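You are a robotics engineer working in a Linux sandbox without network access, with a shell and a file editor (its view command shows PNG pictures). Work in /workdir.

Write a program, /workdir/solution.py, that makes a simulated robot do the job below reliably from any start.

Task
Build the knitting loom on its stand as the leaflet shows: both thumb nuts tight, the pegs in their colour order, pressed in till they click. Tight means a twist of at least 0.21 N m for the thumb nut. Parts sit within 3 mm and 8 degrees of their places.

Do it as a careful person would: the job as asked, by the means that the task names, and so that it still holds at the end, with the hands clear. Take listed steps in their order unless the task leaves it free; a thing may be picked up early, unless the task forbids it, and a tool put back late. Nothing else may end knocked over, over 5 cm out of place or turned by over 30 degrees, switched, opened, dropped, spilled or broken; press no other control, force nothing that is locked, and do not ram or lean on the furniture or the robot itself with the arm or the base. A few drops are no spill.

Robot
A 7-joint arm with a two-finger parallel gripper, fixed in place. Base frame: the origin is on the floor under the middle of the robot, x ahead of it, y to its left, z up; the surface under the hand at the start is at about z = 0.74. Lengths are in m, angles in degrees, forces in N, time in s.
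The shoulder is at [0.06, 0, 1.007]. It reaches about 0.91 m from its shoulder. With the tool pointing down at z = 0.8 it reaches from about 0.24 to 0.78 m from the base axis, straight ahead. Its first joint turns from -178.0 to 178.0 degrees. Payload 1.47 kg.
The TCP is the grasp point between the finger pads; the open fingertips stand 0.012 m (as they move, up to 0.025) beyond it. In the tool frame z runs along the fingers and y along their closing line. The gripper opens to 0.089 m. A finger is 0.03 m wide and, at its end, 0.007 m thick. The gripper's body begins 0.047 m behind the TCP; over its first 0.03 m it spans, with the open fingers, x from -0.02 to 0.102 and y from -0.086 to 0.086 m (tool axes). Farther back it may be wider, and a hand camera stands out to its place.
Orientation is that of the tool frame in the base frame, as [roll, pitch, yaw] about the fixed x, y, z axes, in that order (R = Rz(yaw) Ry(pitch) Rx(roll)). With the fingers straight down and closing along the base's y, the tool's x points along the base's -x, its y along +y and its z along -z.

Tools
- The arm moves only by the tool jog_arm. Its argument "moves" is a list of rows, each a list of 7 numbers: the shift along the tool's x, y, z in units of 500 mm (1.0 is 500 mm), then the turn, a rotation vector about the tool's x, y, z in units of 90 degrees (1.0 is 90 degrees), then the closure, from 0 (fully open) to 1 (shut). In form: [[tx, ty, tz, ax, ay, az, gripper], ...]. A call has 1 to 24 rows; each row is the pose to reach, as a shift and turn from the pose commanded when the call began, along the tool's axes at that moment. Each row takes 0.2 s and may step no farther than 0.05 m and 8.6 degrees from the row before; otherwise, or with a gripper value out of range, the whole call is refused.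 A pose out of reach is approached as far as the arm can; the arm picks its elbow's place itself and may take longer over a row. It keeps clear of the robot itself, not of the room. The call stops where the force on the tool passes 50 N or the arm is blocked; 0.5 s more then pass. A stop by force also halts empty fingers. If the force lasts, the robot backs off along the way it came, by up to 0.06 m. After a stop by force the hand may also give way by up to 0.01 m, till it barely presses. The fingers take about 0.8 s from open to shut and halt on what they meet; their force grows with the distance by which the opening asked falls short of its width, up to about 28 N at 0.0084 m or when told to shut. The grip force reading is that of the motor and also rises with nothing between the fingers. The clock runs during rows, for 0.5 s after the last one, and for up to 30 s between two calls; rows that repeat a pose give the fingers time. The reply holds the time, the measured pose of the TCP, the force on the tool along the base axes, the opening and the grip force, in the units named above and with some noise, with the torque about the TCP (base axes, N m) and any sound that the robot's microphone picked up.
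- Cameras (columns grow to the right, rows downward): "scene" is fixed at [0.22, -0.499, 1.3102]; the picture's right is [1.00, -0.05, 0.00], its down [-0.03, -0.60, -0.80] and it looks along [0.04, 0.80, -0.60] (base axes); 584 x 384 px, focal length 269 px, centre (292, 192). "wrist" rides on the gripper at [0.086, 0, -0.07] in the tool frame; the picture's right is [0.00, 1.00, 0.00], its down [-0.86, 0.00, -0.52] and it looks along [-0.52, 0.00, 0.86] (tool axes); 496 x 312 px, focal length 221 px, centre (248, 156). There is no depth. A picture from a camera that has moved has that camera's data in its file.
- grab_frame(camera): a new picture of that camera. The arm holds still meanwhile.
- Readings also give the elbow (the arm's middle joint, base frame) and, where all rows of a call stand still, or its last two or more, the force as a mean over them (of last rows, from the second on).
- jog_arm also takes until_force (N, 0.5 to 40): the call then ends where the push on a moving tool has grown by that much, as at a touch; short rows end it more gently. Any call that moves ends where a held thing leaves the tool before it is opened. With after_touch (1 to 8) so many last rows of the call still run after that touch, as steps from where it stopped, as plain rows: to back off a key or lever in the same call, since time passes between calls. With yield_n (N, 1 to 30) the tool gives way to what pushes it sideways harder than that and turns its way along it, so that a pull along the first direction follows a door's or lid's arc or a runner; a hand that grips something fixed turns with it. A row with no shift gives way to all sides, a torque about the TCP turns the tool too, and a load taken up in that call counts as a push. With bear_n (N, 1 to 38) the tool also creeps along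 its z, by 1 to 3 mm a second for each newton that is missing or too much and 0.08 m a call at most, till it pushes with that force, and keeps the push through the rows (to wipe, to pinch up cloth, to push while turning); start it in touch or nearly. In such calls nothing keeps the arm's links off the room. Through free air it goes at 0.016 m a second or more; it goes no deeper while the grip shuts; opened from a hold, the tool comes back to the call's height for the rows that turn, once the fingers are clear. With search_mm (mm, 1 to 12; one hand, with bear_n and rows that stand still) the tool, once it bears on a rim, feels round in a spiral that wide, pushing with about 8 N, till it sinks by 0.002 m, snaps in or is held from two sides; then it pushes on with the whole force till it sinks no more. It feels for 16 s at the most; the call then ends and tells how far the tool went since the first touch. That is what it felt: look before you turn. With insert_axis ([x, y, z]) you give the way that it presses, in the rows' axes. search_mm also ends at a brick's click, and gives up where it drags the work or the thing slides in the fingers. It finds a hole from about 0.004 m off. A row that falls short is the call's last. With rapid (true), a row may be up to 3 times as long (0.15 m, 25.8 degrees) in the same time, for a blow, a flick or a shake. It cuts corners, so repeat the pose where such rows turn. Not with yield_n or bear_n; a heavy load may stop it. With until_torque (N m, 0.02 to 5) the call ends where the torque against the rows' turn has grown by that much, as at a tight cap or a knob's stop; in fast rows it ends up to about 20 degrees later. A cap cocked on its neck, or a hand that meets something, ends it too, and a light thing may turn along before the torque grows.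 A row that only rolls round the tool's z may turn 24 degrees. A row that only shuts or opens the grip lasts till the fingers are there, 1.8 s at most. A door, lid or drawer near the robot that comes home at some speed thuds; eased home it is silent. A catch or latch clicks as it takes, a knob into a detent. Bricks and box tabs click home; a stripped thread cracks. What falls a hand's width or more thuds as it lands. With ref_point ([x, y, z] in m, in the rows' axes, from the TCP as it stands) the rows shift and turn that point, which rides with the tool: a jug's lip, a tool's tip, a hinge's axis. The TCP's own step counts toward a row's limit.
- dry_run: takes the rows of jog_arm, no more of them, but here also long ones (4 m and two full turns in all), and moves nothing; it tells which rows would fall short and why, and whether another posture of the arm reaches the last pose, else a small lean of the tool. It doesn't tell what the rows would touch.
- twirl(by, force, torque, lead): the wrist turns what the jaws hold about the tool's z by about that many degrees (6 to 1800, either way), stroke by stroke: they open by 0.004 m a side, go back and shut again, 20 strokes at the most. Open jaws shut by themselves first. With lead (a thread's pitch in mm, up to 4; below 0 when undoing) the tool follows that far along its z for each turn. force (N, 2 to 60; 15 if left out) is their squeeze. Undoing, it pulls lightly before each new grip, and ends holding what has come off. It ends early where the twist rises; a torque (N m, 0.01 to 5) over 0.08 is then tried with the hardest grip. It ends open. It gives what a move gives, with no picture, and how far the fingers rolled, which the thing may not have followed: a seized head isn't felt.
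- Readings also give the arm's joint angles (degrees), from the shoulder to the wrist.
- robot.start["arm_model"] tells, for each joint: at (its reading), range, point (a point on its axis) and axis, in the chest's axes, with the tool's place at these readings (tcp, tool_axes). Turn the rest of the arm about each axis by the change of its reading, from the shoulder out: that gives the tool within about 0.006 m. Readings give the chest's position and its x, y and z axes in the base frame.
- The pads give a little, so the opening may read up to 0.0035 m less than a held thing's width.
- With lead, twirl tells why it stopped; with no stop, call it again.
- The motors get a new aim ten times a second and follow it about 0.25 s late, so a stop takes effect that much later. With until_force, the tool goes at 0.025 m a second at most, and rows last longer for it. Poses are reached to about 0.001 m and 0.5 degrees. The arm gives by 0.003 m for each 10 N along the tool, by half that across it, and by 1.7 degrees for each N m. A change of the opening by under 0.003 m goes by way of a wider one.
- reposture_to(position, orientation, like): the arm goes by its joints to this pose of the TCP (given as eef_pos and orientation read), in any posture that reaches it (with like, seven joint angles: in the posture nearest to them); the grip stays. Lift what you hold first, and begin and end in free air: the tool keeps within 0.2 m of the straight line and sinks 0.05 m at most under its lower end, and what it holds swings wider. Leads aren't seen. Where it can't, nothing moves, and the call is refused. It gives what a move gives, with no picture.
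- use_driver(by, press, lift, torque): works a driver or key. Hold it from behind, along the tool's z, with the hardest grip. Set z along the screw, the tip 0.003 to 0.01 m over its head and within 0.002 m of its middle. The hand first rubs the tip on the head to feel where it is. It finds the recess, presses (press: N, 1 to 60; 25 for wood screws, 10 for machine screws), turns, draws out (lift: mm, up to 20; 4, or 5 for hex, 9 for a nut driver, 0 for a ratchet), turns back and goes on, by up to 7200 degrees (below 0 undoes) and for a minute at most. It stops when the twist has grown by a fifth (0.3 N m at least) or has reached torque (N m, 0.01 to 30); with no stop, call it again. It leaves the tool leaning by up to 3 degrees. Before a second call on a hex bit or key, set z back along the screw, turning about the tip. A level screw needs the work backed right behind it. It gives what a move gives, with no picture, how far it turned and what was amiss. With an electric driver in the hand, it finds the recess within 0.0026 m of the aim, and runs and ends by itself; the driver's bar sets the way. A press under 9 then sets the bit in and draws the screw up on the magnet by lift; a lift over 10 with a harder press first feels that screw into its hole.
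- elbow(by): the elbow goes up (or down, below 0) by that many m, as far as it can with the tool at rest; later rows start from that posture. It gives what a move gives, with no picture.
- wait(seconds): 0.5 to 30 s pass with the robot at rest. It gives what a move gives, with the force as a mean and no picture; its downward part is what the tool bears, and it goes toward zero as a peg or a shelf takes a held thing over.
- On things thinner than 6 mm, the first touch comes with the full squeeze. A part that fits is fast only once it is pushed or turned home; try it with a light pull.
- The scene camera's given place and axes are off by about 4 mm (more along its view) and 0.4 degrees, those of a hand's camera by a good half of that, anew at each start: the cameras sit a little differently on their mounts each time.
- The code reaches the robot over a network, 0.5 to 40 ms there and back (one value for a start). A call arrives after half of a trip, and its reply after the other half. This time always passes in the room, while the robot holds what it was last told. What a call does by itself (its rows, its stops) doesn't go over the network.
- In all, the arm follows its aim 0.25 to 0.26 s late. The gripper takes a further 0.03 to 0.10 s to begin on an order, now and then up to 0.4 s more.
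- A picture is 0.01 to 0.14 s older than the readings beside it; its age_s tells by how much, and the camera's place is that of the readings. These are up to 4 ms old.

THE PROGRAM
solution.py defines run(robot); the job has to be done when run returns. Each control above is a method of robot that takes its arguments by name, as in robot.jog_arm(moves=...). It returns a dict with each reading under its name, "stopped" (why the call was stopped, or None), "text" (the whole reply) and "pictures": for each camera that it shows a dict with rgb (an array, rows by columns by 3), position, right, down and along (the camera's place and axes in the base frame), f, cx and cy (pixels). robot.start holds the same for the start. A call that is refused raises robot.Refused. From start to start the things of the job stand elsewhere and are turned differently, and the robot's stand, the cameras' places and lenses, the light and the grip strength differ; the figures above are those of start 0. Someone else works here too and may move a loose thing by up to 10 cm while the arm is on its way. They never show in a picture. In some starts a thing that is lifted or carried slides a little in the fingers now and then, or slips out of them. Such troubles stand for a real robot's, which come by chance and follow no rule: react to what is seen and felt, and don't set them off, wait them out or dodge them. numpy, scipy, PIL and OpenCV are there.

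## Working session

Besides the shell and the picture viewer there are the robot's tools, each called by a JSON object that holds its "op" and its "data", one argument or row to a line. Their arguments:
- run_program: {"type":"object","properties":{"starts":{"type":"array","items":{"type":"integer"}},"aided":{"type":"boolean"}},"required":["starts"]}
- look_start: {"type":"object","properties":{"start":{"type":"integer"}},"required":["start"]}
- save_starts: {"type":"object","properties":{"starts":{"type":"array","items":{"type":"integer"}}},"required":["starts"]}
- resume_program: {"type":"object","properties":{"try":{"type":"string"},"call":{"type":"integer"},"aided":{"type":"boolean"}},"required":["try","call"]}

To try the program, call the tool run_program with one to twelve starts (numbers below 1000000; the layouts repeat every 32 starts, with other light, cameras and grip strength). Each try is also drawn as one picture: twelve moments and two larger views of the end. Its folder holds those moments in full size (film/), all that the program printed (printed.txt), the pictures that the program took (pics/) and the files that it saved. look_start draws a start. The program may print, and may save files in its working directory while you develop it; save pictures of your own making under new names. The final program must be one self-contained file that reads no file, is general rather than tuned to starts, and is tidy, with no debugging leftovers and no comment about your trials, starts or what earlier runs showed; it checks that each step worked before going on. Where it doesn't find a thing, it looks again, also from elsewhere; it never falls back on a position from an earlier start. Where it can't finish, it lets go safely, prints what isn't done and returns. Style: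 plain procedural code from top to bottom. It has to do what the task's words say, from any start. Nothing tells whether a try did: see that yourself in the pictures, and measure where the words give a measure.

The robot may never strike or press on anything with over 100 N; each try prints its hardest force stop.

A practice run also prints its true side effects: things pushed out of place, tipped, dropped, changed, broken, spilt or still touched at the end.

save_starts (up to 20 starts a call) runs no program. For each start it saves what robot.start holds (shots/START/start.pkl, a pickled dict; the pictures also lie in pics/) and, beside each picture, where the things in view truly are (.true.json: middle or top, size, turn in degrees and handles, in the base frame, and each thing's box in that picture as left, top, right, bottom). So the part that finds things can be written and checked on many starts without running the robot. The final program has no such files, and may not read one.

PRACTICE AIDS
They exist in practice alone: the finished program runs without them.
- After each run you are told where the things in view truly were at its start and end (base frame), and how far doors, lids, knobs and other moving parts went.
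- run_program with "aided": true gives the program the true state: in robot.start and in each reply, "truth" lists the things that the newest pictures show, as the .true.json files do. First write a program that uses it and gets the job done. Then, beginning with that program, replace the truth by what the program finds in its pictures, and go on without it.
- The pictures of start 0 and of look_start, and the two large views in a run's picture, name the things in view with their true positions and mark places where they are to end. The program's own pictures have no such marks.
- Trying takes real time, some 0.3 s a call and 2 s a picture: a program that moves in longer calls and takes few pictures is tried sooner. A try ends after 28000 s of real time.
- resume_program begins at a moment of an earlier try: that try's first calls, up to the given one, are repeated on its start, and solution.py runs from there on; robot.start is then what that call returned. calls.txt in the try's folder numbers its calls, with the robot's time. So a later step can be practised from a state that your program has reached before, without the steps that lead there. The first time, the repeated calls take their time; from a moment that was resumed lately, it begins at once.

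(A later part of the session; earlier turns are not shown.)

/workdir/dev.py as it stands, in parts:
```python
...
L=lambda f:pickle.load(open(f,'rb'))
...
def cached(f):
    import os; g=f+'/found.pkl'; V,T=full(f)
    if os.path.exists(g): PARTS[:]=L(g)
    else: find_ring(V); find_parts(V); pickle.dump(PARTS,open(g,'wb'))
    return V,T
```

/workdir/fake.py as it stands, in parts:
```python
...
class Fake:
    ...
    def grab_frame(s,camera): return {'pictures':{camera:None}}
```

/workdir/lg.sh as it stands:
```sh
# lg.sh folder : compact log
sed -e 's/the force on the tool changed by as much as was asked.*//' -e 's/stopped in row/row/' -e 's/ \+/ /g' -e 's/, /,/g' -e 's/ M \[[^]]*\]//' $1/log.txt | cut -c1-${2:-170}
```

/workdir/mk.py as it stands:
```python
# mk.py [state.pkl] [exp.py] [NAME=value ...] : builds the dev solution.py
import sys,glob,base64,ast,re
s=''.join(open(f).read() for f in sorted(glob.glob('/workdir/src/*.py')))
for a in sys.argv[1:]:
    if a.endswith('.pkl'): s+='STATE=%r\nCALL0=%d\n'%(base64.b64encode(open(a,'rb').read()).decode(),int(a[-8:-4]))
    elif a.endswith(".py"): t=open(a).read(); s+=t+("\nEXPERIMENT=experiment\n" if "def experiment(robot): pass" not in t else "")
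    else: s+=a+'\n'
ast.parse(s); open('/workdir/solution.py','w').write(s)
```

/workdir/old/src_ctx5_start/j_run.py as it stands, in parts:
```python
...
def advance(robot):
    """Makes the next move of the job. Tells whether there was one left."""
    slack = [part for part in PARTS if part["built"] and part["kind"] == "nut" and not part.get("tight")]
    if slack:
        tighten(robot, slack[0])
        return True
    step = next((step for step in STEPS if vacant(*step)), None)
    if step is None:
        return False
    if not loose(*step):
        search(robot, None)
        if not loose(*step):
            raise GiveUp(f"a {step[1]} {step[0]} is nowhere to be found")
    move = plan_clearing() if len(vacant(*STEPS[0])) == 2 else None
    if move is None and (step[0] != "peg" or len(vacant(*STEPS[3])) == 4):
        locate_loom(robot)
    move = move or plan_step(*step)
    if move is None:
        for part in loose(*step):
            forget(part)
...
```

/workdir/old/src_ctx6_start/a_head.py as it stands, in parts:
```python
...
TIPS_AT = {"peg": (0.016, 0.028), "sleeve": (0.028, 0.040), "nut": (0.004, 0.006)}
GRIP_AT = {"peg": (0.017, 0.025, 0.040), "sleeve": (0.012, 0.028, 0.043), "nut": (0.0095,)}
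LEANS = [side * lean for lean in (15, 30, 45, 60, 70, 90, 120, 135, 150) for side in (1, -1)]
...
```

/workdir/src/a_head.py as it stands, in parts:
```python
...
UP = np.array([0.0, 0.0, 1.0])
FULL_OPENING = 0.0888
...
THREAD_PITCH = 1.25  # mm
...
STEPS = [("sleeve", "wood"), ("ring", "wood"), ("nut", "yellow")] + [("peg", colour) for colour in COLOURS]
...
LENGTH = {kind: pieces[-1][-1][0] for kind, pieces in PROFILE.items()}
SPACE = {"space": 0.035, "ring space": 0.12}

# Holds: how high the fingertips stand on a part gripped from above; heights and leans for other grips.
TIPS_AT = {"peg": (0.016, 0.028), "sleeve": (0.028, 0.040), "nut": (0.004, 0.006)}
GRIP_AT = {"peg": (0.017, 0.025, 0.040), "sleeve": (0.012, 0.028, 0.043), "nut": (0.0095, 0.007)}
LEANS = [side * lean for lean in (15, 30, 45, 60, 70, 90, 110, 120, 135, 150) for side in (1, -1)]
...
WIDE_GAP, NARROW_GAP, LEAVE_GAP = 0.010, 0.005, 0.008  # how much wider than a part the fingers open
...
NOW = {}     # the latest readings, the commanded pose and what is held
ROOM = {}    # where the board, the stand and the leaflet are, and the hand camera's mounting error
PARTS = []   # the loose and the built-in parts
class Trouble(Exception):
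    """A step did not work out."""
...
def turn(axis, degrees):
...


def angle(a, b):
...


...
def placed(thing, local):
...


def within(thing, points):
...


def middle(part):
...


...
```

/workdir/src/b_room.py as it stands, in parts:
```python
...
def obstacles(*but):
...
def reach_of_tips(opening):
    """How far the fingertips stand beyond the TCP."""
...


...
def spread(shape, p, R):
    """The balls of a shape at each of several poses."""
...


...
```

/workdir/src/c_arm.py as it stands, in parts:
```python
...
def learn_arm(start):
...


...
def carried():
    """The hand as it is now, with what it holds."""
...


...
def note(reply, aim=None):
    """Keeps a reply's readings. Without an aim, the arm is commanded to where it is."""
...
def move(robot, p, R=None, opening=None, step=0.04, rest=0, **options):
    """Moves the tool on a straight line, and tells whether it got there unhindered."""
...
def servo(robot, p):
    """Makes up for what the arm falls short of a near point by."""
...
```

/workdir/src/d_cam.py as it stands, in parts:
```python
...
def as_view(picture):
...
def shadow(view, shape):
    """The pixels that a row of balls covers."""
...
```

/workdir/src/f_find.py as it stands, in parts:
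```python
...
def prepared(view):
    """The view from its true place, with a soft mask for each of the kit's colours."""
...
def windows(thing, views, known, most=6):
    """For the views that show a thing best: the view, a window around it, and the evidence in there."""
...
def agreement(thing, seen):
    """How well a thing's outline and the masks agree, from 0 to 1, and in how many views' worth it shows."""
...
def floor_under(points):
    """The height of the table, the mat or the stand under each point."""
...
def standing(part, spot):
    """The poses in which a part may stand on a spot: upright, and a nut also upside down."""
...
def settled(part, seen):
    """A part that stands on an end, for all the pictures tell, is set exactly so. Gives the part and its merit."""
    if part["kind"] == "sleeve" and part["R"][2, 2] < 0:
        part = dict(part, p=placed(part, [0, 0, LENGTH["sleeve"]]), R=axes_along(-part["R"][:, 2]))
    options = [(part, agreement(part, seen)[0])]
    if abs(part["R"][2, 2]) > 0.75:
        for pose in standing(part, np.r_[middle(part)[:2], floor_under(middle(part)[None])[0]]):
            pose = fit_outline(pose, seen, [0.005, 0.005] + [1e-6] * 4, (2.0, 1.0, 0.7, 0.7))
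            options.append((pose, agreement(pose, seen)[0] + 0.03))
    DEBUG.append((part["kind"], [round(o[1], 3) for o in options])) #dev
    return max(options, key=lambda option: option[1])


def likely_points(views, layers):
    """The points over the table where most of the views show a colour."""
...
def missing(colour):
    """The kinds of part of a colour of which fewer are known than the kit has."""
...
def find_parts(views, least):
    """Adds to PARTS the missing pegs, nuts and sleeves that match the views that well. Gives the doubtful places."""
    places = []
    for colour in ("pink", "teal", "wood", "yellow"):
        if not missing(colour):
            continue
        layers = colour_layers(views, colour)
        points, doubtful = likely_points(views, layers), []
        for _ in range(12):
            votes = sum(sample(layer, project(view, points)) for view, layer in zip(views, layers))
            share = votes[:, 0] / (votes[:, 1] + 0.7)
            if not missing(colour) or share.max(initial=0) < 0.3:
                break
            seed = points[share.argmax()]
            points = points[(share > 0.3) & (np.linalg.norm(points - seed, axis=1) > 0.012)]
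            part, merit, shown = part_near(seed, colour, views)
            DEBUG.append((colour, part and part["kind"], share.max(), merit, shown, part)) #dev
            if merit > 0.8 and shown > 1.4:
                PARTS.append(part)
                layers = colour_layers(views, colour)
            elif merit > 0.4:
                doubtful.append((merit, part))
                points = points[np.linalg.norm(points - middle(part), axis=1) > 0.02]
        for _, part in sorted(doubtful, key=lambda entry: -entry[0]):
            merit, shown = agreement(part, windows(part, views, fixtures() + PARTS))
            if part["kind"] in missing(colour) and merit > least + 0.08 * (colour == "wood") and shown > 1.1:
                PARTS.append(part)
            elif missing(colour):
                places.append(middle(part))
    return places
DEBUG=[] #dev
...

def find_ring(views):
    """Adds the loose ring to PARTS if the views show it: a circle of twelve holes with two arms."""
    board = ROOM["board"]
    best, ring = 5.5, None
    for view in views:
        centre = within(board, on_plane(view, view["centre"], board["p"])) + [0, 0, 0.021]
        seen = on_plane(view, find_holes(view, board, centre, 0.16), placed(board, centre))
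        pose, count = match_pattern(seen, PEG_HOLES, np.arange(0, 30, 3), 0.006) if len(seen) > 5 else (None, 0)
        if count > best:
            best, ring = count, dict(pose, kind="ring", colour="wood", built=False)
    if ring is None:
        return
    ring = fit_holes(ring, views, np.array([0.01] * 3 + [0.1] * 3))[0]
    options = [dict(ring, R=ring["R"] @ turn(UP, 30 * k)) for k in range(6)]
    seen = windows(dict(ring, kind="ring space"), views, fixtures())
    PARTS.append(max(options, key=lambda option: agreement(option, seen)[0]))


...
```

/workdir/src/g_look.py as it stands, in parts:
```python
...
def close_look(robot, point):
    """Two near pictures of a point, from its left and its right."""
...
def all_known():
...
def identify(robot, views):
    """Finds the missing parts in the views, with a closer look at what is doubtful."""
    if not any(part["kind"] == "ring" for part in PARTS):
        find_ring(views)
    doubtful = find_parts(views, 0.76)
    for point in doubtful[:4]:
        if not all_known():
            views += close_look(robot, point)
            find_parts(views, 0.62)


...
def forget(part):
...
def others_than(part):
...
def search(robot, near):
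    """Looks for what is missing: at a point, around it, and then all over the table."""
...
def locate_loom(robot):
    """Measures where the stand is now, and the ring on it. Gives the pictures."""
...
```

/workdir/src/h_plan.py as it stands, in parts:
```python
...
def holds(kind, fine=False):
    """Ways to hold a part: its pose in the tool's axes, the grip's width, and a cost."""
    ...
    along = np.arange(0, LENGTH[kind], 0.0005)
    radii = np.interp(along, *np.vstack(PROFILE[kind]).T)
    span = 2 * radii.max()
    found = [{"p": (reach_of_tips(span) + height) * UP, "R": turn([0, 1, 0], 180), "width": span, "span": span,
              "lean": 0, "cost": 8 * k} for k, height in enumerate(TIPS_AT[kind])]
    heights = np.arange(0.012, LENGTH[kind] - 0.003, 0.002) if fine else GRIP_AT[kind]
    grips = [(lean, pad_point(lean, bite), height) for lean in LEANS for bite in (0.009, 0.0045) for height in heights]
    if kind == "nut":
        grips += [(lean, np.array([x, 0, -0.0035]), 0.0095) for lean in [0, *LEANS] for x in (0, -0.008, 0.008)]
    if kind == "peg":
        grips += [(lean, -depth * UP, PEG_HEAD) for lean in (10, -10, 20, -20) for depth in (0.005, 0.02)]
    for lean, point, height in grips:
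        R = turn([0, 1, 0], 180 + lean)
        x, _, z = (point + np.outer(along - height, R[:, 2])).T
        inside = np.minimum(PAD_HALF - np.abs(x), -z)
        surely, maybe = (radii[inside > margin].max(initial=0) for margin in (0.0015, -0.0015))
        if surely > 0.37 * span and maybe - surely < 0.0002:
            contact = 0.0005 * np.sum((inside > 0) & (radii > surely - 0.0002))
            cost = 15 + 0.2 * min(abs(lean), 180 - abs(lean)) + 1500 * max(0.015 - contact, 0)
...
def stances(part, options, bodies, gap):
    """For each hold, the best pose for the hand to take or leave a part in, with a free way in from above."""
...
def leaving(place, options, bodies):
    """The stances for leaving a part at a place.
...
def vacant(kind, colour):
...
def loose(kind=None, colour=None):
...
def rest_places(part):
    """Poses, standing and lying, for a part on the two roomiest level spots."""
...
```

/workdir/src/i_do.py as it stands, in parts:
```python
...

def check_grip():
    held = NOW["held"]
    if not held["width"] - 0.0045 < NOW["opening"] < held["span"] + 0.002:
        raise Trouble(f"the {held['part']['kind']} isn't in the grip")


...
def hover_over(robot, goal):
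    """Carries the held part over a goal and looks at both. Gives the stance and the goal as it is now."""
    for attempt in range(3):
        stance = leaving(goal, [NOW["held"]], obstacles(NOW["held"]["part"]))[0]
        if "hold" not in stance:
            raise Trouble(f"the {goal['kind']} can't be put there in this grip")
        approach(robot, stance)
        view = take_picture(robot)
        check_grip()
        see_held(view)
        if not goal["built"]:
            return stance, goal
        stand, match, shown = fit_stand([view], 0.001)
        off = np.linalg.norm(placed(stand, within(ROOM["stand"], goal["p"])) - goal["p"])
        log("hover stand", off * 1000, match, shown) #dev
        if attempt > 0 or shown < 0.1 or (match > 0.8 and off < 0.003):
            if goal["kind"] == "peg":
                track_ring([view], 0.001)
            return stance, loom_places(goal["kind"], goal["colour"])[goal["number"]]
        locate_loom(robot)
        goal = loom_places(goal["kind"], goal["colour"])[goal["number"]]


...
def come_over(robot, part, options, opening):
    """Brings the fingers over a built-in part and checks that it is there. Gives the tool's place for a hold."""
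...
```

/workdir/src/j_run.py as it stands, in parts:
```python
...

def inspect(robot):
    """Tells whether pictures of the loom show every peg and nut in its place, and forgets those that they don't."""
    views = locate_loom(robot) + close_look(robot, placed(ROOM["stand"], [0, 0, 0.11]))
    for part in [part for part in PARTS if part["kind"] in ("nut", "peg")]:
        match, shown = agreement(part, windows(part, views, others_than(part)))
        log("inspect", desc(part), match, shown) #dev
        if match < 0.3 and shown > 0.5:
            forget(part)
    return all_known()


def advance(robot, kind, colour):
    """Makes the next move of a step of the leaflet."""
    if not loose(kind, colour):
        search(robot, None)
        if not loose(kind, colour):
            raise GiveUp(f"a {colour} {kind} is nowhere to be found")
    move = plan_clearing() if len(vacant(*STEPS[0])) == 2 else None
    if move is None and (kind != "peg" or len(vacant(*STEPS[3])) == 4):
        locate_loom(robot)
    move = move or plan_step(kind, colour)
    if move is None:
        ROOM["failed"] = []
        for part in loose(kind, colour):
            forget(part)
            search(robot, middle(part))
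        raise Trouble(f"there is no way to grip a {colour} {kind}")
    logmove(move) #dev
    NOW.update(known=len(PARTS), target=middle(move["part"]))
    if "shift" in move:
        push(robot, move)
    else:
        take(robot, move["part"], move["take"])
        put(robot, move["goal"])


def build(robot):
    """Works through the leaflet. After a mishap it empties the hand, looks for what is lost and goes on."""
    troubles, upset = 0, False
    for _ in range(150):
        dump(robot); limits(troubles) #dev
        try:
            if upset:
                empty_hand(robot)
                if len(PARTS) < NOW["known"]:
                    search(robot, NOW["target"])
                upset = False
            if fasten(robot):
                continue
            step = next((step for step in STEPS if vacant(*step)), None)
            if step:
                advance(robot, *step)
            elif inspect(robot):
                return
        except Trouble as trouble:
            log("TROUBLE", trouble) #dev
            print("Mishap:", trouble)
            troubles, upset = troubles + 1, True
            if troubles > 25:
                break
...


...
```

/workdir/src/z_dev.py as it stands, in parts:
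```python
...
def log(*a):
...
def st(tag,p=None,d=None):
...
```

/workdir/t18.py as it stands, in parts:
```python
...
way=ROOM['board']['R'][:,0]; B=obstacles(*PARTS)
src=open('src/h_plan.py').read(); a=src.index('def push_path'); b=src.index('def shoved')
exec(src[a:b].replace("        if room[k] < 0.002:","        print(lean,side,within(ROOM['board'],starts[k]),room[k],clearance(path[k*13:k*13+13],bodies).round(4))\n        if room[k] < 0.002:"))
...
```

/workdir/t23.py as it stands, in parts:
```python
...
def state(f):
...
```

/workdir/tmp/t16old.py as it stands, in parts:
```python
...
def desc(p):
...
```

```bash
cd /workdir && cat > t27.py <<'E'
from t23 import *
state('runs/027_start153/s0222.pkl'); n=loose('nut')[0]; 
n.update(standing(n,np.r_[middle(n)[:2],floor_under(n['p'][None])[0]])[1])
H=holds('nut')
def show(S): print([(h['lean'],((placed(h,[0,0,.0095])-reach_of_tips(h['width'])*UP)*1000).round(0)[[0,2]].tolist(),round(s['cost'])) for h,s in zip(H,S) if 'hold' in s])
show(stances(n,H,obstacles(n),WIDE_GAP))
for pl in rest_places(n):
    print(within(ROOM['board'],middle(pl)),angle(pl['R'][:,2],UP)); show(leaving(pl,H,obstacles()))
E
OMP_NUM_THREADS=1 python3 t27.py | cut -c1-700
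```

```text
[]
[-0.22  -0.09   0.016] 0.0
[(0, [0.0, -6.0], 5), (0, [0.0, -3.0], 5), (0, [0.0, -3.0], 5), (0, [-8.0, -3.0], 5), (0, [8.0, -3.0], 5), (15, [0.0, -3.0], 8), (15, [8.0, -3.0], 5), (-15, [0.0, -3.0], 9), (-15, [-8.0, -3.0], 6), (30, [8.0, -3.0], 6), (-30, [-8.0, -3.0], 8), (45, [8.0, -3.0], 17), (-45, [-8.0, -3.0], 10), (-60, [-8.0, -3.0], 14), (-70, [-8.0, -3.0], 27)]
[-0.22  -0.09   0.016] 180.0
[]
[-0.22  -0.09   0.023] 90.0
[(60, [-12.0, -3.0], 37), (60, [-14.0, -5.0], 37), (-60, [8.0, -7.0], 5), (-60, [11.0, -8.0], 5), (-60, [12.0, -3.0], 5), (-60, [14.0, -5.0], 5), (70, [-11.0, -4.0], 37), (70, [-14.0, -4.0], 37), (-70, [8.0, -7.0], 5), (-70, [10.0, -8.0], 5), (-70, [11.0, -4.0], 5), (-70, [14.0, -4.0], 5), (90, [0.0, -5.0], 37), (90, [-2.0, -5.0], 37), (-90, [0.0, -9.0], 5), (-90, [2.0, -9.0], 5), (-90, [0.0, -5.0], 5), (-90, [2.0, -4.0], 5), (110, [11.0, -4.0], 40), (110, [9.0, -3.0], 40), (-110, [-8.0, -7.0], 5), (-110, [-6.0, -6.0], 5), (-110, [-11.0, -4.0], 5), (-110, [-9.0, -3.0], 5), (120, [12.0, -3.0], 41), (120, [10.0, -2.0], 41), (-120, [-8.0, -7.0], 5), (-120, [-6.0, -5.0], 5), (-120, [-12.0, -3.0]
[-0.22  -0.09   0.023] 90.0
[(30, [-8.0, -7.0], 21), (30, [-10.0, -9.0], 21), (30, [-12.0, -3.0], 21), (30, [-13.0, -5.0], 21), (45, [-9.0, -6.0], 19), (45, [-10.0, -8.0], 19), (45, [-12.0, -3.0], 19), (45, [-14.0, -5.0], 19), (-45, [9.0, -6.0], 17), (-45, [10.0, -8.0], 17), (-45, [12.0, -3.0], 17), (-45, [14.0, -5.0], 17), (60, [-8.0, -7.0], 17), (60, [-11.0, -8.0], 17), (60, [-12.0, -3.0], 17), (60, [-14.0, -5.0], 17), (-60, [8.0, -7.0], 17), (-60, [11.0, -8.0], 17), (-60, [12.0, -3.0], 17), (-60, [14.0, -5.0], 17), (70, [-8.0, -7.0], 15), (70, [-10.0, -8.0], 15), (70, [-11.0, -4.0], 15), (70, [-14.0, -4.0], 15), (-70, [8.0, -7.0], 16), (-70, [10.0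, -8.0], 16), (-70, [11.0, -4.0], 16), (-70, [14.0, -4.0], 16), (90, [
[-0.22  -0.09   0.023] 90.0
[(30, [-8.0, -7.0], 7), (30, [-10.0, -9.0], 7), (30, [-12.0, -3.0], 7), (30, [-13.0, -5.0], 7), (45, [-9.0, -6.0], 5), (45, [-10.0, -8.0], 5), (45, [-12.0, -3.0], 5), (45, [-14.0, -5.0], 5), (-45, [12.0, -3.0], 37), (-45, [14.0, -5.0], 37), (60, [-8.0, -7.0], 5), (60, [-11.0, -8.0], 5), (60, [-12.0, -3.0], 5), (60, [-14.0, -5.0], 5), (-60, [12.0, -3.0], 41), (-60, [14.0, -5.0], 41), (70, [-8.0, -7.0], 5), (70, [-10.0, -8.0], 5), (70, [-11.0, -4.0], 5), (70, [-14.0, -4.0], 5), (-70, [11.0, -4.0], 40), (-70, [14.0, -4.0], 40), (90, [0.0, -9.0], 5), (90, [-2.0, -9.0], 5), (90, [0.0, -5.0], 5), (90, [-2.0, -5.0], 5), (-90, [0.0, -5.0], 37), (-90, [2.0, -4.0], 37), (110, [8.0, -7.0], 5), (110, [6
[-0.22  -0.09   0.023] 90.0
[(45, [-9.0, -6.0], 27), (45, [-10.0, -8.0], 27), (45, [-12.0, -3.0], 27), (45, [-14.0, -5.0], 27), (60, [-8.0, -7.0], 24), (60, [-11.0, -8.0], 24), (60, [-12.0, -3.0], 24), (60, [-14.0, -5.0], 24), (-60, [8.0, -7.0], 13), (-60, [11.0, -8.0], 13), (-60, [12.0, -3.0], 13), (-60, [14.0, -5.0], 13), (70, [-8.0, -7.0], 22), (70, [-10.0, -8.0], 22), (70, [-11.0, -4.0], 22), (70, [-14.0, -4.0], 22), (-70, [8.0, -7.0], 12), (-70, [10.0, -8.0], 12), (-70, [11.0, -4.0], 12), (-70, [14.0, -4.0], 12), (90, [0.0, -9.0], 16), (90, [-2.0, -9.0], 16), (90, [0.0, -5.0], 16), (90, [-2.0, -5.0], 16), (-90, [0.0, -9.0], 10), (-90, [2.0, -9.0], 10), (-90, [0.0, -5.0], 10), (-90, [2.0, -4.0], 10), (110, [8.0, -7
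[ 0.42  -0.11   0.007] 0.0
[(0, [0.0, -6.0], 5), (0, [0.0, -3.0], 5), (0, [0.0, -3.0], 5), (0, [-8.0, -3.0], 5), (0, [8.0, -3.0], 5), (15, [0.0, -3.0], 5), (15, [8.0, -3.0], 5), (-15, [0.0, -3.0], 7), (-15, [-8.0, -3.0], 7), (30, [8.0, -3.0], 6), (-30, [-8.0, -3.0], 8), (45, [8.0, -3.0], 18), (-45, [-8.0, -3.0], 10), (60, [8.0, -3.0], 21), (-60, [-8.0, -3.0], 13), (70, [8.0, -3.0], 24), (-70, [-8.0, -3.0], 38)]
[ 0.42  -0.11   0.007] 180.0
[]
[ 0.42  -0.11   0.014] 90.0
[(45, [-9.0, -6.0], 20), (45, [-10.0, -8.0], 20), (45, [-12.0, -3.0], 20), (45, [-14.0, -5.0], 20), (60, [-8.0, -7.0], 19), (60, [-11.0, -8.0], 19), (60, [-12.0, -3.0], 19), (60, [-14.0, -5.0], 19), (-60, [8.0, -7.0], 11), (-60, [11.0, -8.0], 11), (-60, [12.0, -3.0], 11), (-60, [14.0, -5.0], 11), (70, [-8.0, -7.0], 18), (70, [-10.0, -8.0], 18), (70, [-11.0, -4.0], 18), (70, [-14.0, -4.0], 18), (-70, [8.0, -7.0], 11), (-70, [10.0, -8.0], 11), (-70, [11.0, -4.0], 11), (-70, [14.0, -4.0], 11), (90, [0.0, -9.0], 15), (90, [-2.0, -9.0], 15), (90, [0.0, -5.0], 15), (90, [-2.0, -5.0], 15), (-90, [0.0, -9.0], 10), (-90, [2.0, -9.0], 10), (-90, [0.0, -5.0], 10), (-90, [2.0, -4.0], 10), (110, [8.0, -7
[ 0.42  -0.11   0.014] 90.0
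[(30, [-8.0, -7.0], 35), (30, [-10.0, -9.0], 32), (30, [-12.0, -3.0], 31), (30, [-13.0, -5.0], 31), (45, [-9.0, -6.0], 29), (45, [-10.0, -8.0], 29), (45, [-12.0, -3.0], 28), (45, [-14.0, -5.0], 28), (60, [-8.0, -7.0], 22), (60, [-11.0, -8.0], 21), (60, [-12.0, -3.0], 21), (60, [-14.0, -5.0], 21), (-60, [8.0, -7.0], 23), (-60, [11.0, -8.0], 23), (-60, [12.0, -3.0], 23), (-60, [14.0, -5.0], 23), (70, [-8.0, -7.0], 15), (70, [-10.0, -8.0], 15), (70, [-11.0, -4.0], 15), (70, [-14.0, -4.0], 15), (-70, [8.0, -7.0], 22), (-70, [10.0, -8.0], 22), (-70, [11.0, -4.0], 22), (-70, [14.0, -4.0], 22), (90, [0.0, -9.0], 7), (90, [-2.0, -9.0], 7), (90, [0.0, -5.0], 7), (90, [-2.0, -5.0], 7), (-90, [0.0, -9.
[ 0.42  -0.11   0.014] 90.0
[(30, [-8.0, -7.0], 38), (30, [-10.0, -9.0], 38), (30, [-12.0, -3.0], 38), (30, [-13.0, -5.0], 38), (-30, [8.0, -7.0], 22), (-30, [10.0, -9.0], 22), (-30, [12.0, -3.0], 22), (-30, [13.0, -5.0], 22), (45, [-9.0, -6.0], 35), (45, [-10.0, -8.0], 35), (45, [-12.0, -3.0], 34), (45, [-14.0, -5.0], 34), (-45, [9.0, -6.0], 21), (-45, [10.0, -8.0], 21), (-45, [12.0, -3.0], 21), (-45, [14.0, -5.0], 21), (60, [-8.0, -7.0], 26), (60, [-11.0, -8.0], 26), (60, [-12.0, -3.0], 26), (60, [-14.0, -5.0], 26), (-60, [8.0, -7.0], 19), (-60, [11.0, -8.0], 19), (-60, [12.0, -3.0], 19), (-60, [14.0, -5.0], 19), (70, [-8.0, -7.0], 19), (70, [-10.0, -8.0], 19), (70, [-11.0, -4.0], 19), (70, [-14.0, -4.0], 19), (-70, 
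[ 0.42  -0.11   0.014] 90.0
[(45, [-9.0, -6.0], 26), (45, [-10.0, -8.0], 26), (45, [-12.0, -3.0], 26), (45, [-14.0, -5.0], 26), (60, [-8.0, -7.0], 25), (60, [-11.0, -8.0], 25), (60, [-12.0, -3.0], 25), (60, [-14.0, -5.0], 25), (-60, [8.0, -7.0], 9), (-60, [11.0, -8.0], 9), (-60, [12.0, -3.0], 9), (-60, [14.0, -5.0], 9), (70, [-8.0, -7.0], 24), (70, [-10.0, -8.0], 24), (70, [-11.0, -4.0], 24), (70, [-14.0, -4.0], 24), (-70, [8.0, -7.0], 9), (-70, [10.0, -8.0], 9), (-70, [11.0, -4.0], 9), (-70, [14.0, -4.0], 9), (90, [0.0, -9.0], 21), (90, [-2.0, -9.0], 21), (90, [0.0, -5.0], 21), (90, [-2.0, -5.0], 21), (-90, [0.0, -9.0], 7), (-90, [2.0, -9.0], 7), (-90, [0.0, -5.0], 7), (-90, [2.0, -4.0], 7), (110, [8.0, -7.0], 22), (1
```

```bash
cd /workdir && python3 - <<'E'
def sub(f,a,b):
    s=open(f).read(); assert s.count(a)==1,(f,a,s.count(a)); open(f,'w').write(s.replace(a,b))
sub('src/a_head.py','"nut": (0.0095, 0.007)}','"nut": (0.0095,)}')
sub('src/h_plan.py','''for x in (0, -0.008, 0.008)]
''','''for x in (0, -0.008, 0.008)]
        grips += [(lean, np.array([x, 0, -0.0035]), 0.007) for lean in LEANS if abs(lean) > 90 for x in (-0.011, 0.011)]
''')
E
OMP_NUM_THREADS=1 python3 t26.py; grep -h "MOVE ynut" runs/027_start134/log.txt | cut -c1-150;  sh lg.sh runs/027_start134 | grep -A8 "MOVE ynut.*rest" | cut -c1-140
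```

```text
-110 [13.3  0.  -2.6] 377 [-0.22  -0.09   0.023] 90.0 False 4.1
-70 [-8.   0.  -3.5] 196 [-0.36  -0.11   0.007] 0.0 False 3.9
0 [ 0.   0.  -5.5] 77 [-0.1031  0.0497  0.1027] 2.4148365394514667e-06 True 0.3
325s c222 a47 MOVE ynut(-0.130,-0.146,0.013 t51 az-89) lean 0 w 28 open 38 -> ynut(-0.360,-0.110,0.007 t0 az0) rest 154 real 489
368s c252 a53 MOVE ynut(-0.359,-0.110,0.007 t0 az-132) lean 0 w 28 open 38 -> ynut(0.106,0.050,0.103 t0 az-59) built 72 real 538
568s c288 a58 MOVE ynut(0.079,-0.160,0.015 t110 az-155) lean 120 w 28 open 38 -> ynut(-0.360,-0.110,0.014 t90 az167) rest 363 real 876
611s c321 a64 MOVE ynut(-0.371,-0.107,0.007 t0 az-50) lean 0 w 28 open 38 -> ynut(-0.103,0.052,0.103 t0 az-56) built 72 real 924
325s c222 a47 MOVE ynut(-0.130,-0.146,0.013 t51 az-89) lean 0 w 28 open 38 -> ynut(-0.360,-0.110,0.007 t0 az0) rest 154 real 489
334s c226 a48 confirm ynut(-0.130,-0.146,0.013 t51 az-89) [-0.27 -0.4 0. ] 0.18 0.95 0.97
339s c228 a48 at [-0.2 0.2 -0.5] F [0.2,0.3,0.3] w 37.5
340s c229 a48 shut [-0.4 0.2 -0.5] F [0.3,-0.5,0.1] w 27.6
346s c234 a49 held (0.88 0.92 0.99) [ 0.56 0.4 -2.42] 1.48
351s c236 a49 lower [0.3 0.4 0.3] d=0.3 F [0.5,0.9,0.3] w 27.6 row 9: 
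352s c237 a49 open F [-0.3,0.4,-0.2] w 35.6
362s c246 a51 search 0 2 17
368s c252 a53 stand [-0.03 -0.18 0. ] -0.02 0.97 0.84
--
568s c288 a58 MOVE ynut(0.079,-0.160,0.015 t110 az-155) lean 120 w 28 open 38 -> ynut(-0.360,-0.110,0.014 t90 az167) rest 363 real 876
575s c292 a59 confirm ynut(0.079,-0.160,0.015 t110 az-155) [-0.07 1.61 0. ] 2.67 0.94 1.00
582s c298 a59 at [ 0.6 -0.5 0.1] F [-0.7,-0.8,-0.1] w 37.8
584s c299 a59 shut [ 0.6 -0.5 0.1] F [0.8,0.2,-0.2] w 27.6
589s c303 a60 held (0.85 0.90 0.96) [-1.06 -0.09 4.26] 1.21
594s c306 a60 lower [ 0.3 -0.1 0.9] d=0.9 F [-0.8,-0.2,0.0] w 27.6 row 4: 
595s c307 a60 open F [-0.5,-0.1,0.8] w 36.5
604s c315 a62 search 0 2 17
611s c321 a64 stand [-0.32 -0.19 0. ] -0.08 0.97 0.84
```

```bash
cd /workdir && cat > e4.py <<'E'
def yaw(robot):
    r=robot.grab_frame(camera='wrist')
    log('truth',[(t['name'],t['centre'],t['yaw']) for t in r['truth'] if 'nut' in t['name'] or 'stand' in t['name'] or 'ring' in t['name']])
def experiment(robot):
    nut=[p for p in PARTS if p['kind']=='nut' and p['built']][0]; hold=holds('nut')[0]
    p=come_over(robot,nut,[hold],hold['span']+LEAVE_GAP); move(robot,p,until_force=6); servo(robot,p); yaw(robot)
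    for tq in (0.22,0.26):
        note(robot.twirl(by=90,lead=THREAD_PITCH,torque=tq,force=30)); st('twirl',p); NOW['grip']=1-NOW['opening']/FULL_OPENING; yaw(robot)
    move(robot,NOW['aim']+0.04*UP)
    n=loose('nut')[0]; forget(n); search(robot,middle(n)); log([d for d in DEBUG if d[0]=='nut'])
    STEPS[3:]=[]; 
    global tighten
    tighten=lambda robot,nut: nut.update(fast=True)
    global inspect
    inspect=lambda robot: True
    build(robot)
E
sed -i 's/len(vacant(\*STEPS\[3\])) == 4/len(vacant("peg", COLOURS[0])) == 4/' src/j_run.py
python3 mk.py runs/027_start153/s0222.pkl e4.py MAXREAL=900 MAXTROUBLE=3
```

```text
(no output)
```

{"op": "resume_program", "data": {
  "try": "runs/027_start153",
  "call": 222,
  "aided": true
}}

```text
start 153: the program ran to its end; ended at 648 s after 115 calls; force stops 0; side effects: none; picture: runs/028_start153/film.png
truly, at the start (base frame, m): loom ring middle [0.605, 0.373, 0.756], turned -87.0 degrees; wooden sleeve middle [0.415, -0.025, 0.749], turned 90.0 degrees; wooden sleeve middle [0.591, -0.238, 0.749], turned 173.0 degrees; thumb nut middle [0.44, 0.229, 0.753], turned 97.0 degrees; thumb nut middle [0.473, -0.166, 0.756], turned -1.0 degrees; pink loom peg middle [0.463, 0.009, 0.755], turned -157.0 degrees; teal loom peg middle [0.716, -0.266, 0.746], turned -92.0 degrees; yellow loom peg middle [0.425, -0.165, 0.763], turned 58.0 degrees; pink loom peg middle [0.438, 0.048, 0.763], turned -13.0 degrees; teal loom peg middle [0.472, -0.105, 0.755], turned -83.0 degrees; yellow loom peg middle [0.773, -0.172, 0.763], turned -87.0 degrees; pink loom peg middle [0.557, -0.262, 0.763], turned 86.0 degrees; teal loom peg middle [0.681, -0.24, 0.763], turned -47.0 degrees; yellow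 loom peg middle [0.534, -0.027, 0.755], turned 180.0 degrees; pink loom peg middle [0.75, -0.002, 0.763], turned 81.0 degrees; teal loom peg middle [0.423, 0.124, 0.763], turned -112.0 degrees
truly, at the end (base frame, m): loom ring middle [0.642, 0.106, 0.829], turned -90.0 degrees; wooden sleeve middle [0.642, 0.0, 0.794], turned 23.0 degrees; wooden sleeve middle [0.658, 0.215, 0.794], turned 83.0 degrees; thumb nut middle [0.641, 0.21, 0.85], turned 25.0 degrees; thumb nut middle [0.641, 0.0, 0.843], turned -2.0 degrees; pink loom peg middle [0.463, 0.008, 0.755], turned -157.0 degrees; teal loom peg middle [0.716, -0.266, 0.746], turned -92.0 degrees; yellow loom peg middle [0.425, -0.165, 0.763], turned 58.0 degrees; pink loom peg middle [0.438, 0.048, 0.763], turned -13.0 degrees; teal loom peg middle [0.473, -0.105, 0.755], turned -83.0 degrees; yellow loom peg middle [0.773, -0.172, 0.763], turned -87.0 degrees; pink loom peg middle [0.557, -0.262, 0.763], turned 86.0 degrees; teal loom peg middle [0.681, -0.24, 0.763], turned -47.0 degrees; yellow loom peg middle [0.534, -0.027, 0.755], turned 180.0 degrees; pink loom peg middle [0.75, -0.002, 0.763], turned 81.0 degrees; teal loom peg middle [0.423, 0.124, 0.763], turned -112.0 degrees
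Stopped: dev time limit
Not done: 1 x yellow nut.
```

```bash
cd /workdir; ls runs | tail -4; sh lg.sh runs/028_start153 260 | grep -v "over \|hover" | head -70
```

```text
027_start153
027_start156
028_start153
x17_start46
479s c228 a1 stand [-1.07 0.11 0. ] 0.39 0.98 0.85
479s c228 a1 ring 20 [-0.08 0.91 0.07] -0.01
486s c235 a3 truth [('loom ring',[0.642,0.105,0.829],-90.0),('thumb nut',[0.436,0.266,0.747],-96.0),('thumb nut',[0.641,0.0,0.843],-1.0)]
500s c236 a3 twirl [ 0. -0.5 -0.1] F [-0.8,0.5,0.7] w 42.4 fingers rolled: 23.0 strokes: 2 stopped: the twist at the wrist rose to the torque asked for
500s c237 a4 truth [('loom ring',[0.642,0.105,0.829],-90.0),('thumb nut',[0.436,0.266,0.747],-96.0),('thumb nut',[0.641,0.0,0.843],-2.0)]
511s c238 a4 twirl [ 0. -0.5 -0.2] F [-1.3,0.5,-0.1] w 39.0 fingers rolled: 1.0 strokes: 2 stopped: the twist at the wrist rose to the torque asked for
511s c239 a5 truth [('loom ring',[0.642,0.105,0.829],-90.0),('thumb nut',[0.436,0.266,0.747],-96.0),('thumb nut',[0.641,0.0,0.843],-2.0)]
521s c248 a7 search 0 2 17
521s c248 a7 [('nut',[0.903,0.905,0.93]),('nut',[0.899,0.905,0.93]),('nut',[0.903,0.906,0.93]),('nut',[0.899,0.905,0.93]),('nut',[0.865,0.906,0.93]),('nut',[0.9,0.906,0.93]),('nut',[0.899,0.905,0.93]),('nut',[0.578,0.855,0.93]),('nut',[0.901,0.905,0.931]),('nu
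531s c254 a9 stand [ 0. 0.27 -0. ] -0.06 0.98 0.84
531s c254 a9 ring 19 [-0.02 0.02 -0.21] 0.05
531s c254 a9 MOVE ynut(-0.159,-0.157,0.007 t180 az-148) lean -110 w 28 open 38 -> ynut(-0.220,-0.090,0.023 t90 az126) rest 370 real 777
540s c258 a10 confirm ynut(-0.159,-0.157,0.007 t180 az-148) [-1.49 0.39 0. ] 0.00 0.94 0.85
545s c261 a10 at [-0.2 -0.2 0.7] F [0.2,-0.1,0.0] w 38.2
546s c262 a10 shut [-0.3 0.1 0.9] F [-0.4,0.9,0.3] w 25.9
552s c267 a11 held (0.86 0.89 0.77) [1.07 0.21 0.35] 0.70
557s c269 a11 lower [-0.6 0.8 1.4] d=1.4 F [-1.3,0.0,0.6] w 25.9 row 7: 
558s c270 a11 open F [0.1,-0.1,-0.4] w 36.0
567s c278 a13 search 0 2 17
573s c284 a15 stand [-0.02 -0.04 0. ] 0.13 0.98 0.83
573s c284 a15 ring 18 [-0.03 -0.03 0.15] -0.12
573s c284 a15 MOVE ynut(-0.222,-0.091,0.023 t88 az127) lean -70 w 28 open 38 -> ynut(-0.360,-0.110,0.007 t0 az0) rest 190 real 836
584s c289 a16 confirm ynut(-0.222,-0.091,0.023 t88 az127) [ 0.75 -0.03 0. ] 0.15 0.92 0.99
592s c295 a16 at [-0.4 0.2 0.7] F [0.0,-0.3,0.0] w 38.1
593s c296 a16 shut [0.2 0.9 0.2] F [-0.3,0.3,0.3] w 25.6
599s c300 a17 held (0.91 0.92 0.96) [ 0.74 0.78 -0.57] 0.39
605s c303 a17 lower [-0.7 -0.6 1.3] d=1.2 F [0.4,1.0,0.1] w 25.6 row 6: 
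606s c304 a17 open F [-0.4,-0.8,-0.1] w 35.7
616s c313 a19 search 0 2 17
622s c319 a21 stand [-0.1 -0.24 -0. ] -0.15 0.98 0.84
622s c319 a21 ring 19 [ 0.06 0.05 -0.12] 0.15
622s c319 a21 MOVE ynut(-0.359,-0.111,0.007 t0 az-7) lean 0 w 28 open 38 -> ynut(-0.103,0.048,0.103 t0 az-50) built 73 real 897
628s c323 a22 confirm ynut(-0.359,-0.111,0.007 t0 az-7) [ 0.14 -0.02 0. ] 0.00 0.92 1.01
633s c326 a22 at [0.3 0.2 0.1] F [0.3,-0.2,0.0] w 38.0
634s c327 a22 shut [0.3 0.2 0.4] F [0.0,-0.4,-0.2] w 27.4
637s c331 a23 held (0.90 0.91 1.00) [ 1.14 0.3 -1.72] 1.54
642s c333 a23 down [ 0.8 0.1 -10.6] d=7.6 F [0.7,0.3,-1.0] w 27.4
643s c334 a23 lower [-0. -0.3 7.7] d=0.4 F [-0.4,-1.7,-0.9] w 27.4 row 5: 
644s c335 a23 open F [-0.1,-0.7,-0.2] w 36.5
```

View /workdir/runs/028_start153/film.png

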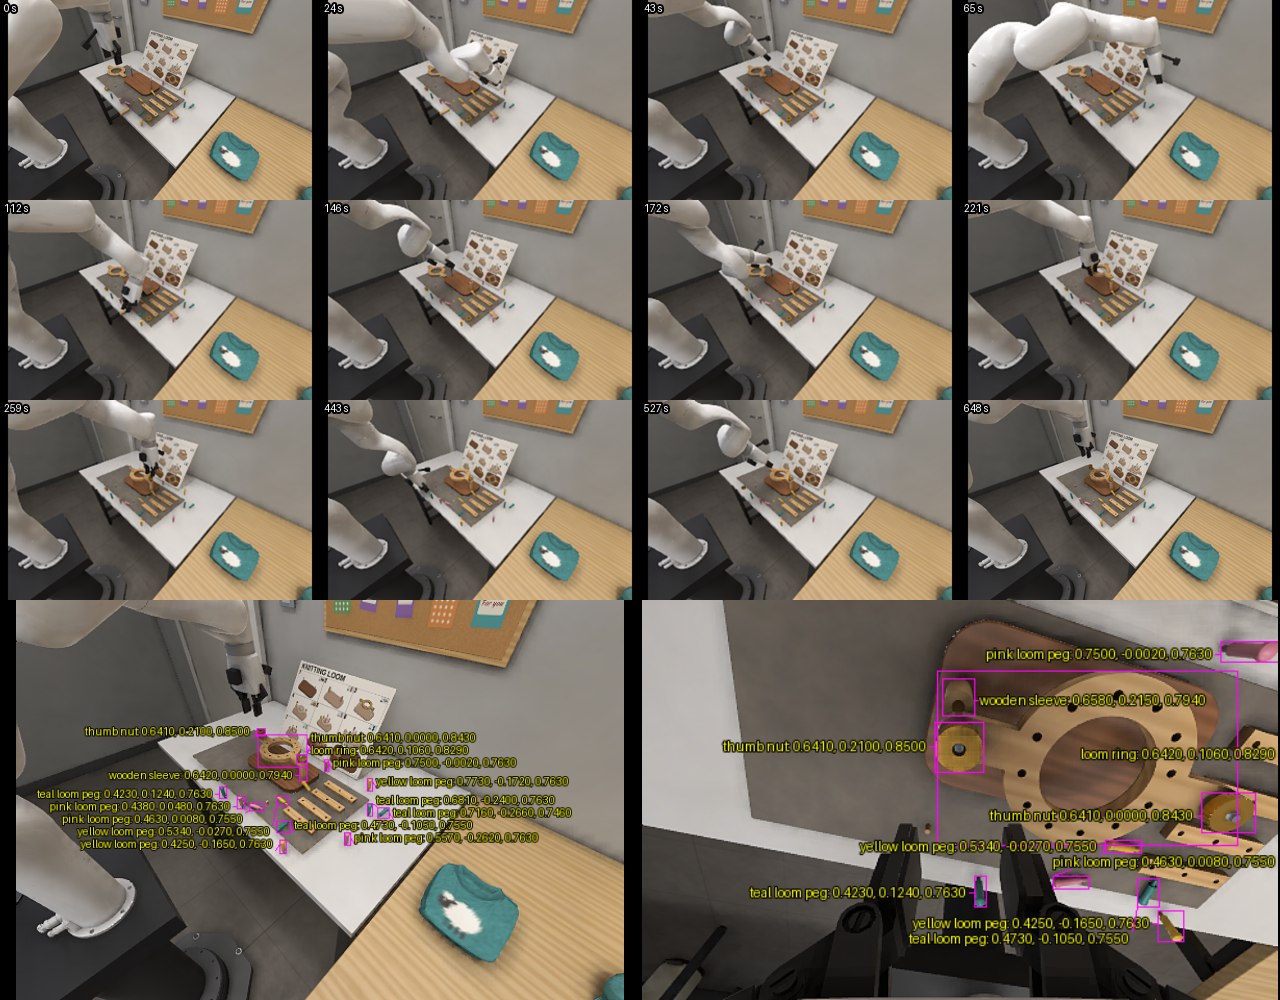

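```bash
cd /workdir && cat > t28.py <<'E'
from dev import *
import re
def view_of(f):
    d=L(f); ROOM.clear(); ROOM.update(d['room']); PARTS[:]=d['parts']; NOW.update(d['now'])
    v=as_view(d['c']); v['tool']={'p':NOW['p'],'R':NOW['R']}; v['open']=1-shadow(v,spread(carried(),NOW['p'][None],NOW['R'][None])[0]).astype(np.float32); return prepared(v)
if __name__=='__main__':
  for f in sorted(glob.glob('runs/027_start*')):
    learn_arm(L(f+'/start.pkl')); n=0
    for a in re.findall(r' a(\d+) stand ',open(f+'/log.txt').read()):
        a=int(a); V=[view_of(f'{f}/a{k:02d}.pkl') for k in (a-1,a)]
        B=[p for p in PARTS if p['built'] and p['kind'] in('sleeve','ring')]
        if len(B)<2 or n>1: continue
        n+=1; out=[]
        for p in B:
            m=agreement(p,windows(p,V,others_than(p))); w=[]
            for d in turn(UP,[0,90,180,270])[:,:,0]*(.014 if p['kind']=='sleeve' else .018):
                q=dict(p,p=p['p']+d); w.append(agreement(q,windows(q,V,others_than(p)))[0])
            out.append(f"{p['kind']} {m[0]:.2f}/{m[1]:.2f} off<{max(w):.2f}")
        print(f[-3:],a,' | '.join(out))
E
OMP_NUM_THREADS=1 python3 t28.py
```

```text
128 27 sleeve 0.81/2.07 off<0.45 | sleeve 0.78/2.06 off<0.45
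128 32 sleeve 0.81/2.07 off<0.46 | sleeve 0.79/2.07 off<0.45
129 43 sleeve 0.74/2.07 off<0.45 | sleeve 0.73/2.06 off<0.48
129 47 ring 0.90/0.97 off<0.56 | sleeve 0.00/0.00 off<0.06 | sleeve 0.00/0.00 off<0.01
134 43 sleeve 0.81/2.08 off<0.42 | sleeve 0.82/2.07 off<0.43
134 47 ring 0.91/0.98 off<0.56 | sleeve 0.34/0.00 off<0.05 | sleeve 0.53/0.00 off<0.08
138 27 sleeve 0.79/2.06 off<0.42 | sleeve 0.80/2.05 off<0.42
138 31 ring 0.90/0.95 off<0.56 | sleeve 0.00/0.00 off<0.13 | sleeve 0.29/0.00 off<0.09
153 27 sleeve 0.83/2.07 off<0.43 | sleeve 0.77/2.07 off<0.40
153 31 ring 0.90/0.98 off<0.61 | sleeve 0.03/0.00 off<0.09 | sleeve 0.26/0.00 off<0.08
156 30 sleeve 0.71/2.07 off<0.44 | sleeve 0.81/2.07 off<0.40
156 34 ring 0.92/0.97 off<0.56 | sleeve 0.00/0.00 off<0.06 | sleeve 0.28/0.00 off<0.23
```

```bash
cd /workdir && cat > t29.py <<'E'
from t28 import *
for f in sorted(glob.glob('runs/025_start*')+glob.glob('runs/027_start*')):
    learn_arm(L(f+'/start.pkl')); a=int(re.search(r' a(\d+) (stand|PUSH|MOVE)',open(f+'/log.txt').read()).group(1))
    d=L(f'{f}/a{a+1:02d}.pkl'); V=[]
    for k in range(min(a-1,16)):
        e=L(f'{f}/a{k:02d}.pkl'); NOW.update(e['now']); ROOM.clear(); ROOM.update(d['room']); v=as_view(e['c']); v['open']=1-shadow(v,spread(carried(),NOW['p'][None],NOW['R'][None])[0]).astype(np.float32); V.append(prepared(v))
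    PARTS[:]=d['parts']; DEBUG.clear()
    for p in PARTS:
        if p['kind']=='nut' and abs(p['R'][2,2])>.75: settled(p,windows(p,V,others_than(p)))
    print(f[-8:],[x[1] for x in DEBUG])
E
OMP_NUM_THREADS=1 python3 t29.py
```

```text
start103 [[np.float32(0.902), np.float32(0.932), np.float32(0.829)], [np.float32(0.77), np.float32(0.799), np.float32(0.742)]]
_start84 [[np.float32(0.892), np.float32(0.923), np.float32(0.832)], [np.float32(0.852), np.float32(0.884), np.float32(0.788)]]
_start85 [[np.float32(0.84), np.float32(0.87), np.float32(0.77)], [np.float32(0.861), np.float32(0.89), np.float32(0.799)]]
_start86 [[np.float32(0.848), np.float32(0.877), np.float32(0.805)], [np.float32(0.908), np.float32(0.94), np.float32(0.869)]]
_start87 [[np.float32(0.862), np.float32(0.893), np.float32(0.8)], [np.float32(0.896), np.float32(0.929), np.float32(0.852)]]
_start88 [[np.float32(0.893), np.float32(0.923), np.float32(0.849)], [np.float32(0.834), np.float32(0.864), np.float32(0.789)]]
start128 [[np.float32(0.911), np.float32(0.941), np.float32(0.84)], [np.float32(0.89), np.float32(0.92), np.float32(0.823)]]
start129 [[np.float32(0.859), np.float32(0.889), np.float32(0.786)], [np.float32(0.885), np.float32(0.915), np.float32(0.81)]]
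start134 []
start138 [[np.float32(0.899), np.float32(0.929), np.float32(0.804)], [np.float32(0.858), np.float32(0.888), np.float32(0.786)]]
start153 [[np.float32(0.866), np.float32(0.896), np.float32(0.788)]]
start156 [[np.float32(0.861), np.float32(0.891), np.float32(0.815)], [np.float32(0.935), np.float32(0.966), np.float32(0.888)]]
```

```bash
cd /workdir && python3 - <<'E'
def sub(f,a,b):
    s=open(f).read(); assert s.count(a)==1,(f,a,s.count(a)); open(f,'w').write(s.replace(a,b))
# ring at several heights, parts found in their seats
sub('src/f_find.py','''def find_ring(views):
    """Adds the loose ring to PARTS if the views show it: a circle of twelve holes with two arms."""''','''def find_ring(views, height):
    """Adds the ring to PARTS if the views show it with its top near that height: twelve holes and two arms."""''')
sub('src/f_find.py','+ [0, 0, 0.021]','+ [0, 0, height]')
sub('src/g_look.py','''    if not any(part["kind"] == "ring" for part in PARTS):
        find_ring(views)
    doubtful = find_parts(views, 0.76)
    for point in doubtful[:4]:
        if not all_known():
            views += close_look(robot, point)
            find_parts(views, 0.62)
''','''    for height in (0.021, 0.045, 0.07, 0.095):
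        if not any(part["kind"] == "ring" for part in PARTS):
            find_ring(views, height)
    doubtful = find_parts(views, 0.76)
    for point in doubtful[:4]:
        if not all_known():
            views += close_look(robot, point)
            find_parts(views, 0.62)
    for place in vacant("sleeve", "wood") or vacant("ring", "wood"):  # It may have slid down its rod by itself.
        for part in loose(place["kind"]):
            if np.linalg.norm(middle(part) - middle(place)) < 0.005:
                part.update(place)
''')
# ambiguous nuts
sub('src/f_find.py','''    DEBUG.append((part["kind"], [round(o[1], 3) for o in options])) #dev
    return max(options, key=lambda option: option[1])
''','''    DEBUG.append((part["kind"], [round(o[1], 3) for o in options])) #dev
    part, merit = max(options, key=lambda option: option[1])
    rival = max((other for pose, other in options if pose["R"][2, 2] * part["R"][2, 2] < -0.5), default=0)
    return dict(part, unsure=part["kind"] == "nut" and rival > merit - 0.04), merit
''')
sub('src/f_find.py','''            if merit > 0.8 and shown > 1.4:
''','''            if merit > 0.8 and shown > 1.4 and not part["unsure"]:
''')
sub('src/f_find.py','''            if part["kind"] in missing(colour) and merit > least + 0.08 * (colour == "wood") and shown > 1.1:
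''','''            needed = least + 0.08 * (colour == "wood") + (part["unsure"] and least > 0.7)
            if part["kind"] in missing(colour) and merit > needed and shown > 1.1:
''')
sub('src/a_head.py','''SPACE = {"space": 0.035, "ring space": 0.12}
''','''SPACE = {"space": 0.035, "ring space": 0.12}
LEAST_MATCH = {"sleeve": 0.55, "ring": 0.68, "nut": 0.3, "peg": 0.3}  # of a built-in part with its picture
''')
s=open('src/j_run.py').read(); a=s.index('def inspect'); b=s.index('def advance')
s=s[:a]+'''def inspect(views, kinds):
    """Checks that the views show the built-in parts of some kinds in their places."""
    for part in [part for part in PARTS if part["built"] and part["kind"] in kinds]:
        match, shown = agreement(part, windows(part, views, others_than(part)))
        log("inspect", desc(part), match, shown) #dev
        if match < LEAST_MATCH[part["kind"]] and shown > 0.5:
            NOW.update(known=len(PARTS), target=middle(part))
            forget(part)
            raise Trouble(f"a {part['kind']} isn't in its place on the loom")


'''+s[b:]
s=s.replace('''        locate_loom(robot)
    move = move or''','''        inspect(locate_loom(robot), ("sleeve", "ring"))
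    move = move or''')
s=s.replace('''            if step:
                advance(robot, *step)
            elif inspect(robot):
                return
''','''            if step is None:
                views = locate_loom(robot) + close_look(robot, placed(ROOM["stand"], [0, 0, 0.11]))
                return inspect(views, ("nut", "peg"))
            advance(robot, *step)
''')
open('src/j_run.py','w').write(s)
# grip lost on the rod
sub('src/i_do.py','''def check_grip():
    held = NOW["held"]
    if not held["width"] - 0.0045 < NOW["opening"] < held["span"] + 0.002:
        raise Trouble(f"the {held['part']['kind']} isn't in the grip")
''','''def check_grip():
    held = NOW["held"]
    if not held["width"] - 0.0045 < NOW["opening"] < held["span"] + 0.002:
        raise Trouble(f"the {held['part']['kind']} isn't in the grip")
''')
E
grep -n "find_ring" dev.py t*.py | head; sed -i 's/find_ring(V)/find_ring(V,.021)/' dev.py; python3 mk.py MAXREAL=7000 MAXTROUBLE=8 && python3 -c "import solution"
```

```text
dev.py:66:    else: find_ring(V); find_parts(V); pickle.dump(PARTS,open(g,'wb'))
t11.py:3:    V,T=full(f); t=time.time(); DEBUG.clear(); find_ring(V); t1=time.time(); find_parts(V); o,E=compare(T)
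t15.py:2:V,T=full('runs/018_start47'); fit_stand(V); ok=read_leaflet(V); find_ring(V); DEBUG.clear(); d=find_parts(V,.62)
t22.py:7:    balance_white(V); V=[prepared(v) for v in V]; PARTS.clear(); read_leaflet(V); ROOM['stand']=fit_stand(V)[0]; find_ring(V); find_parts(V,.7)
```

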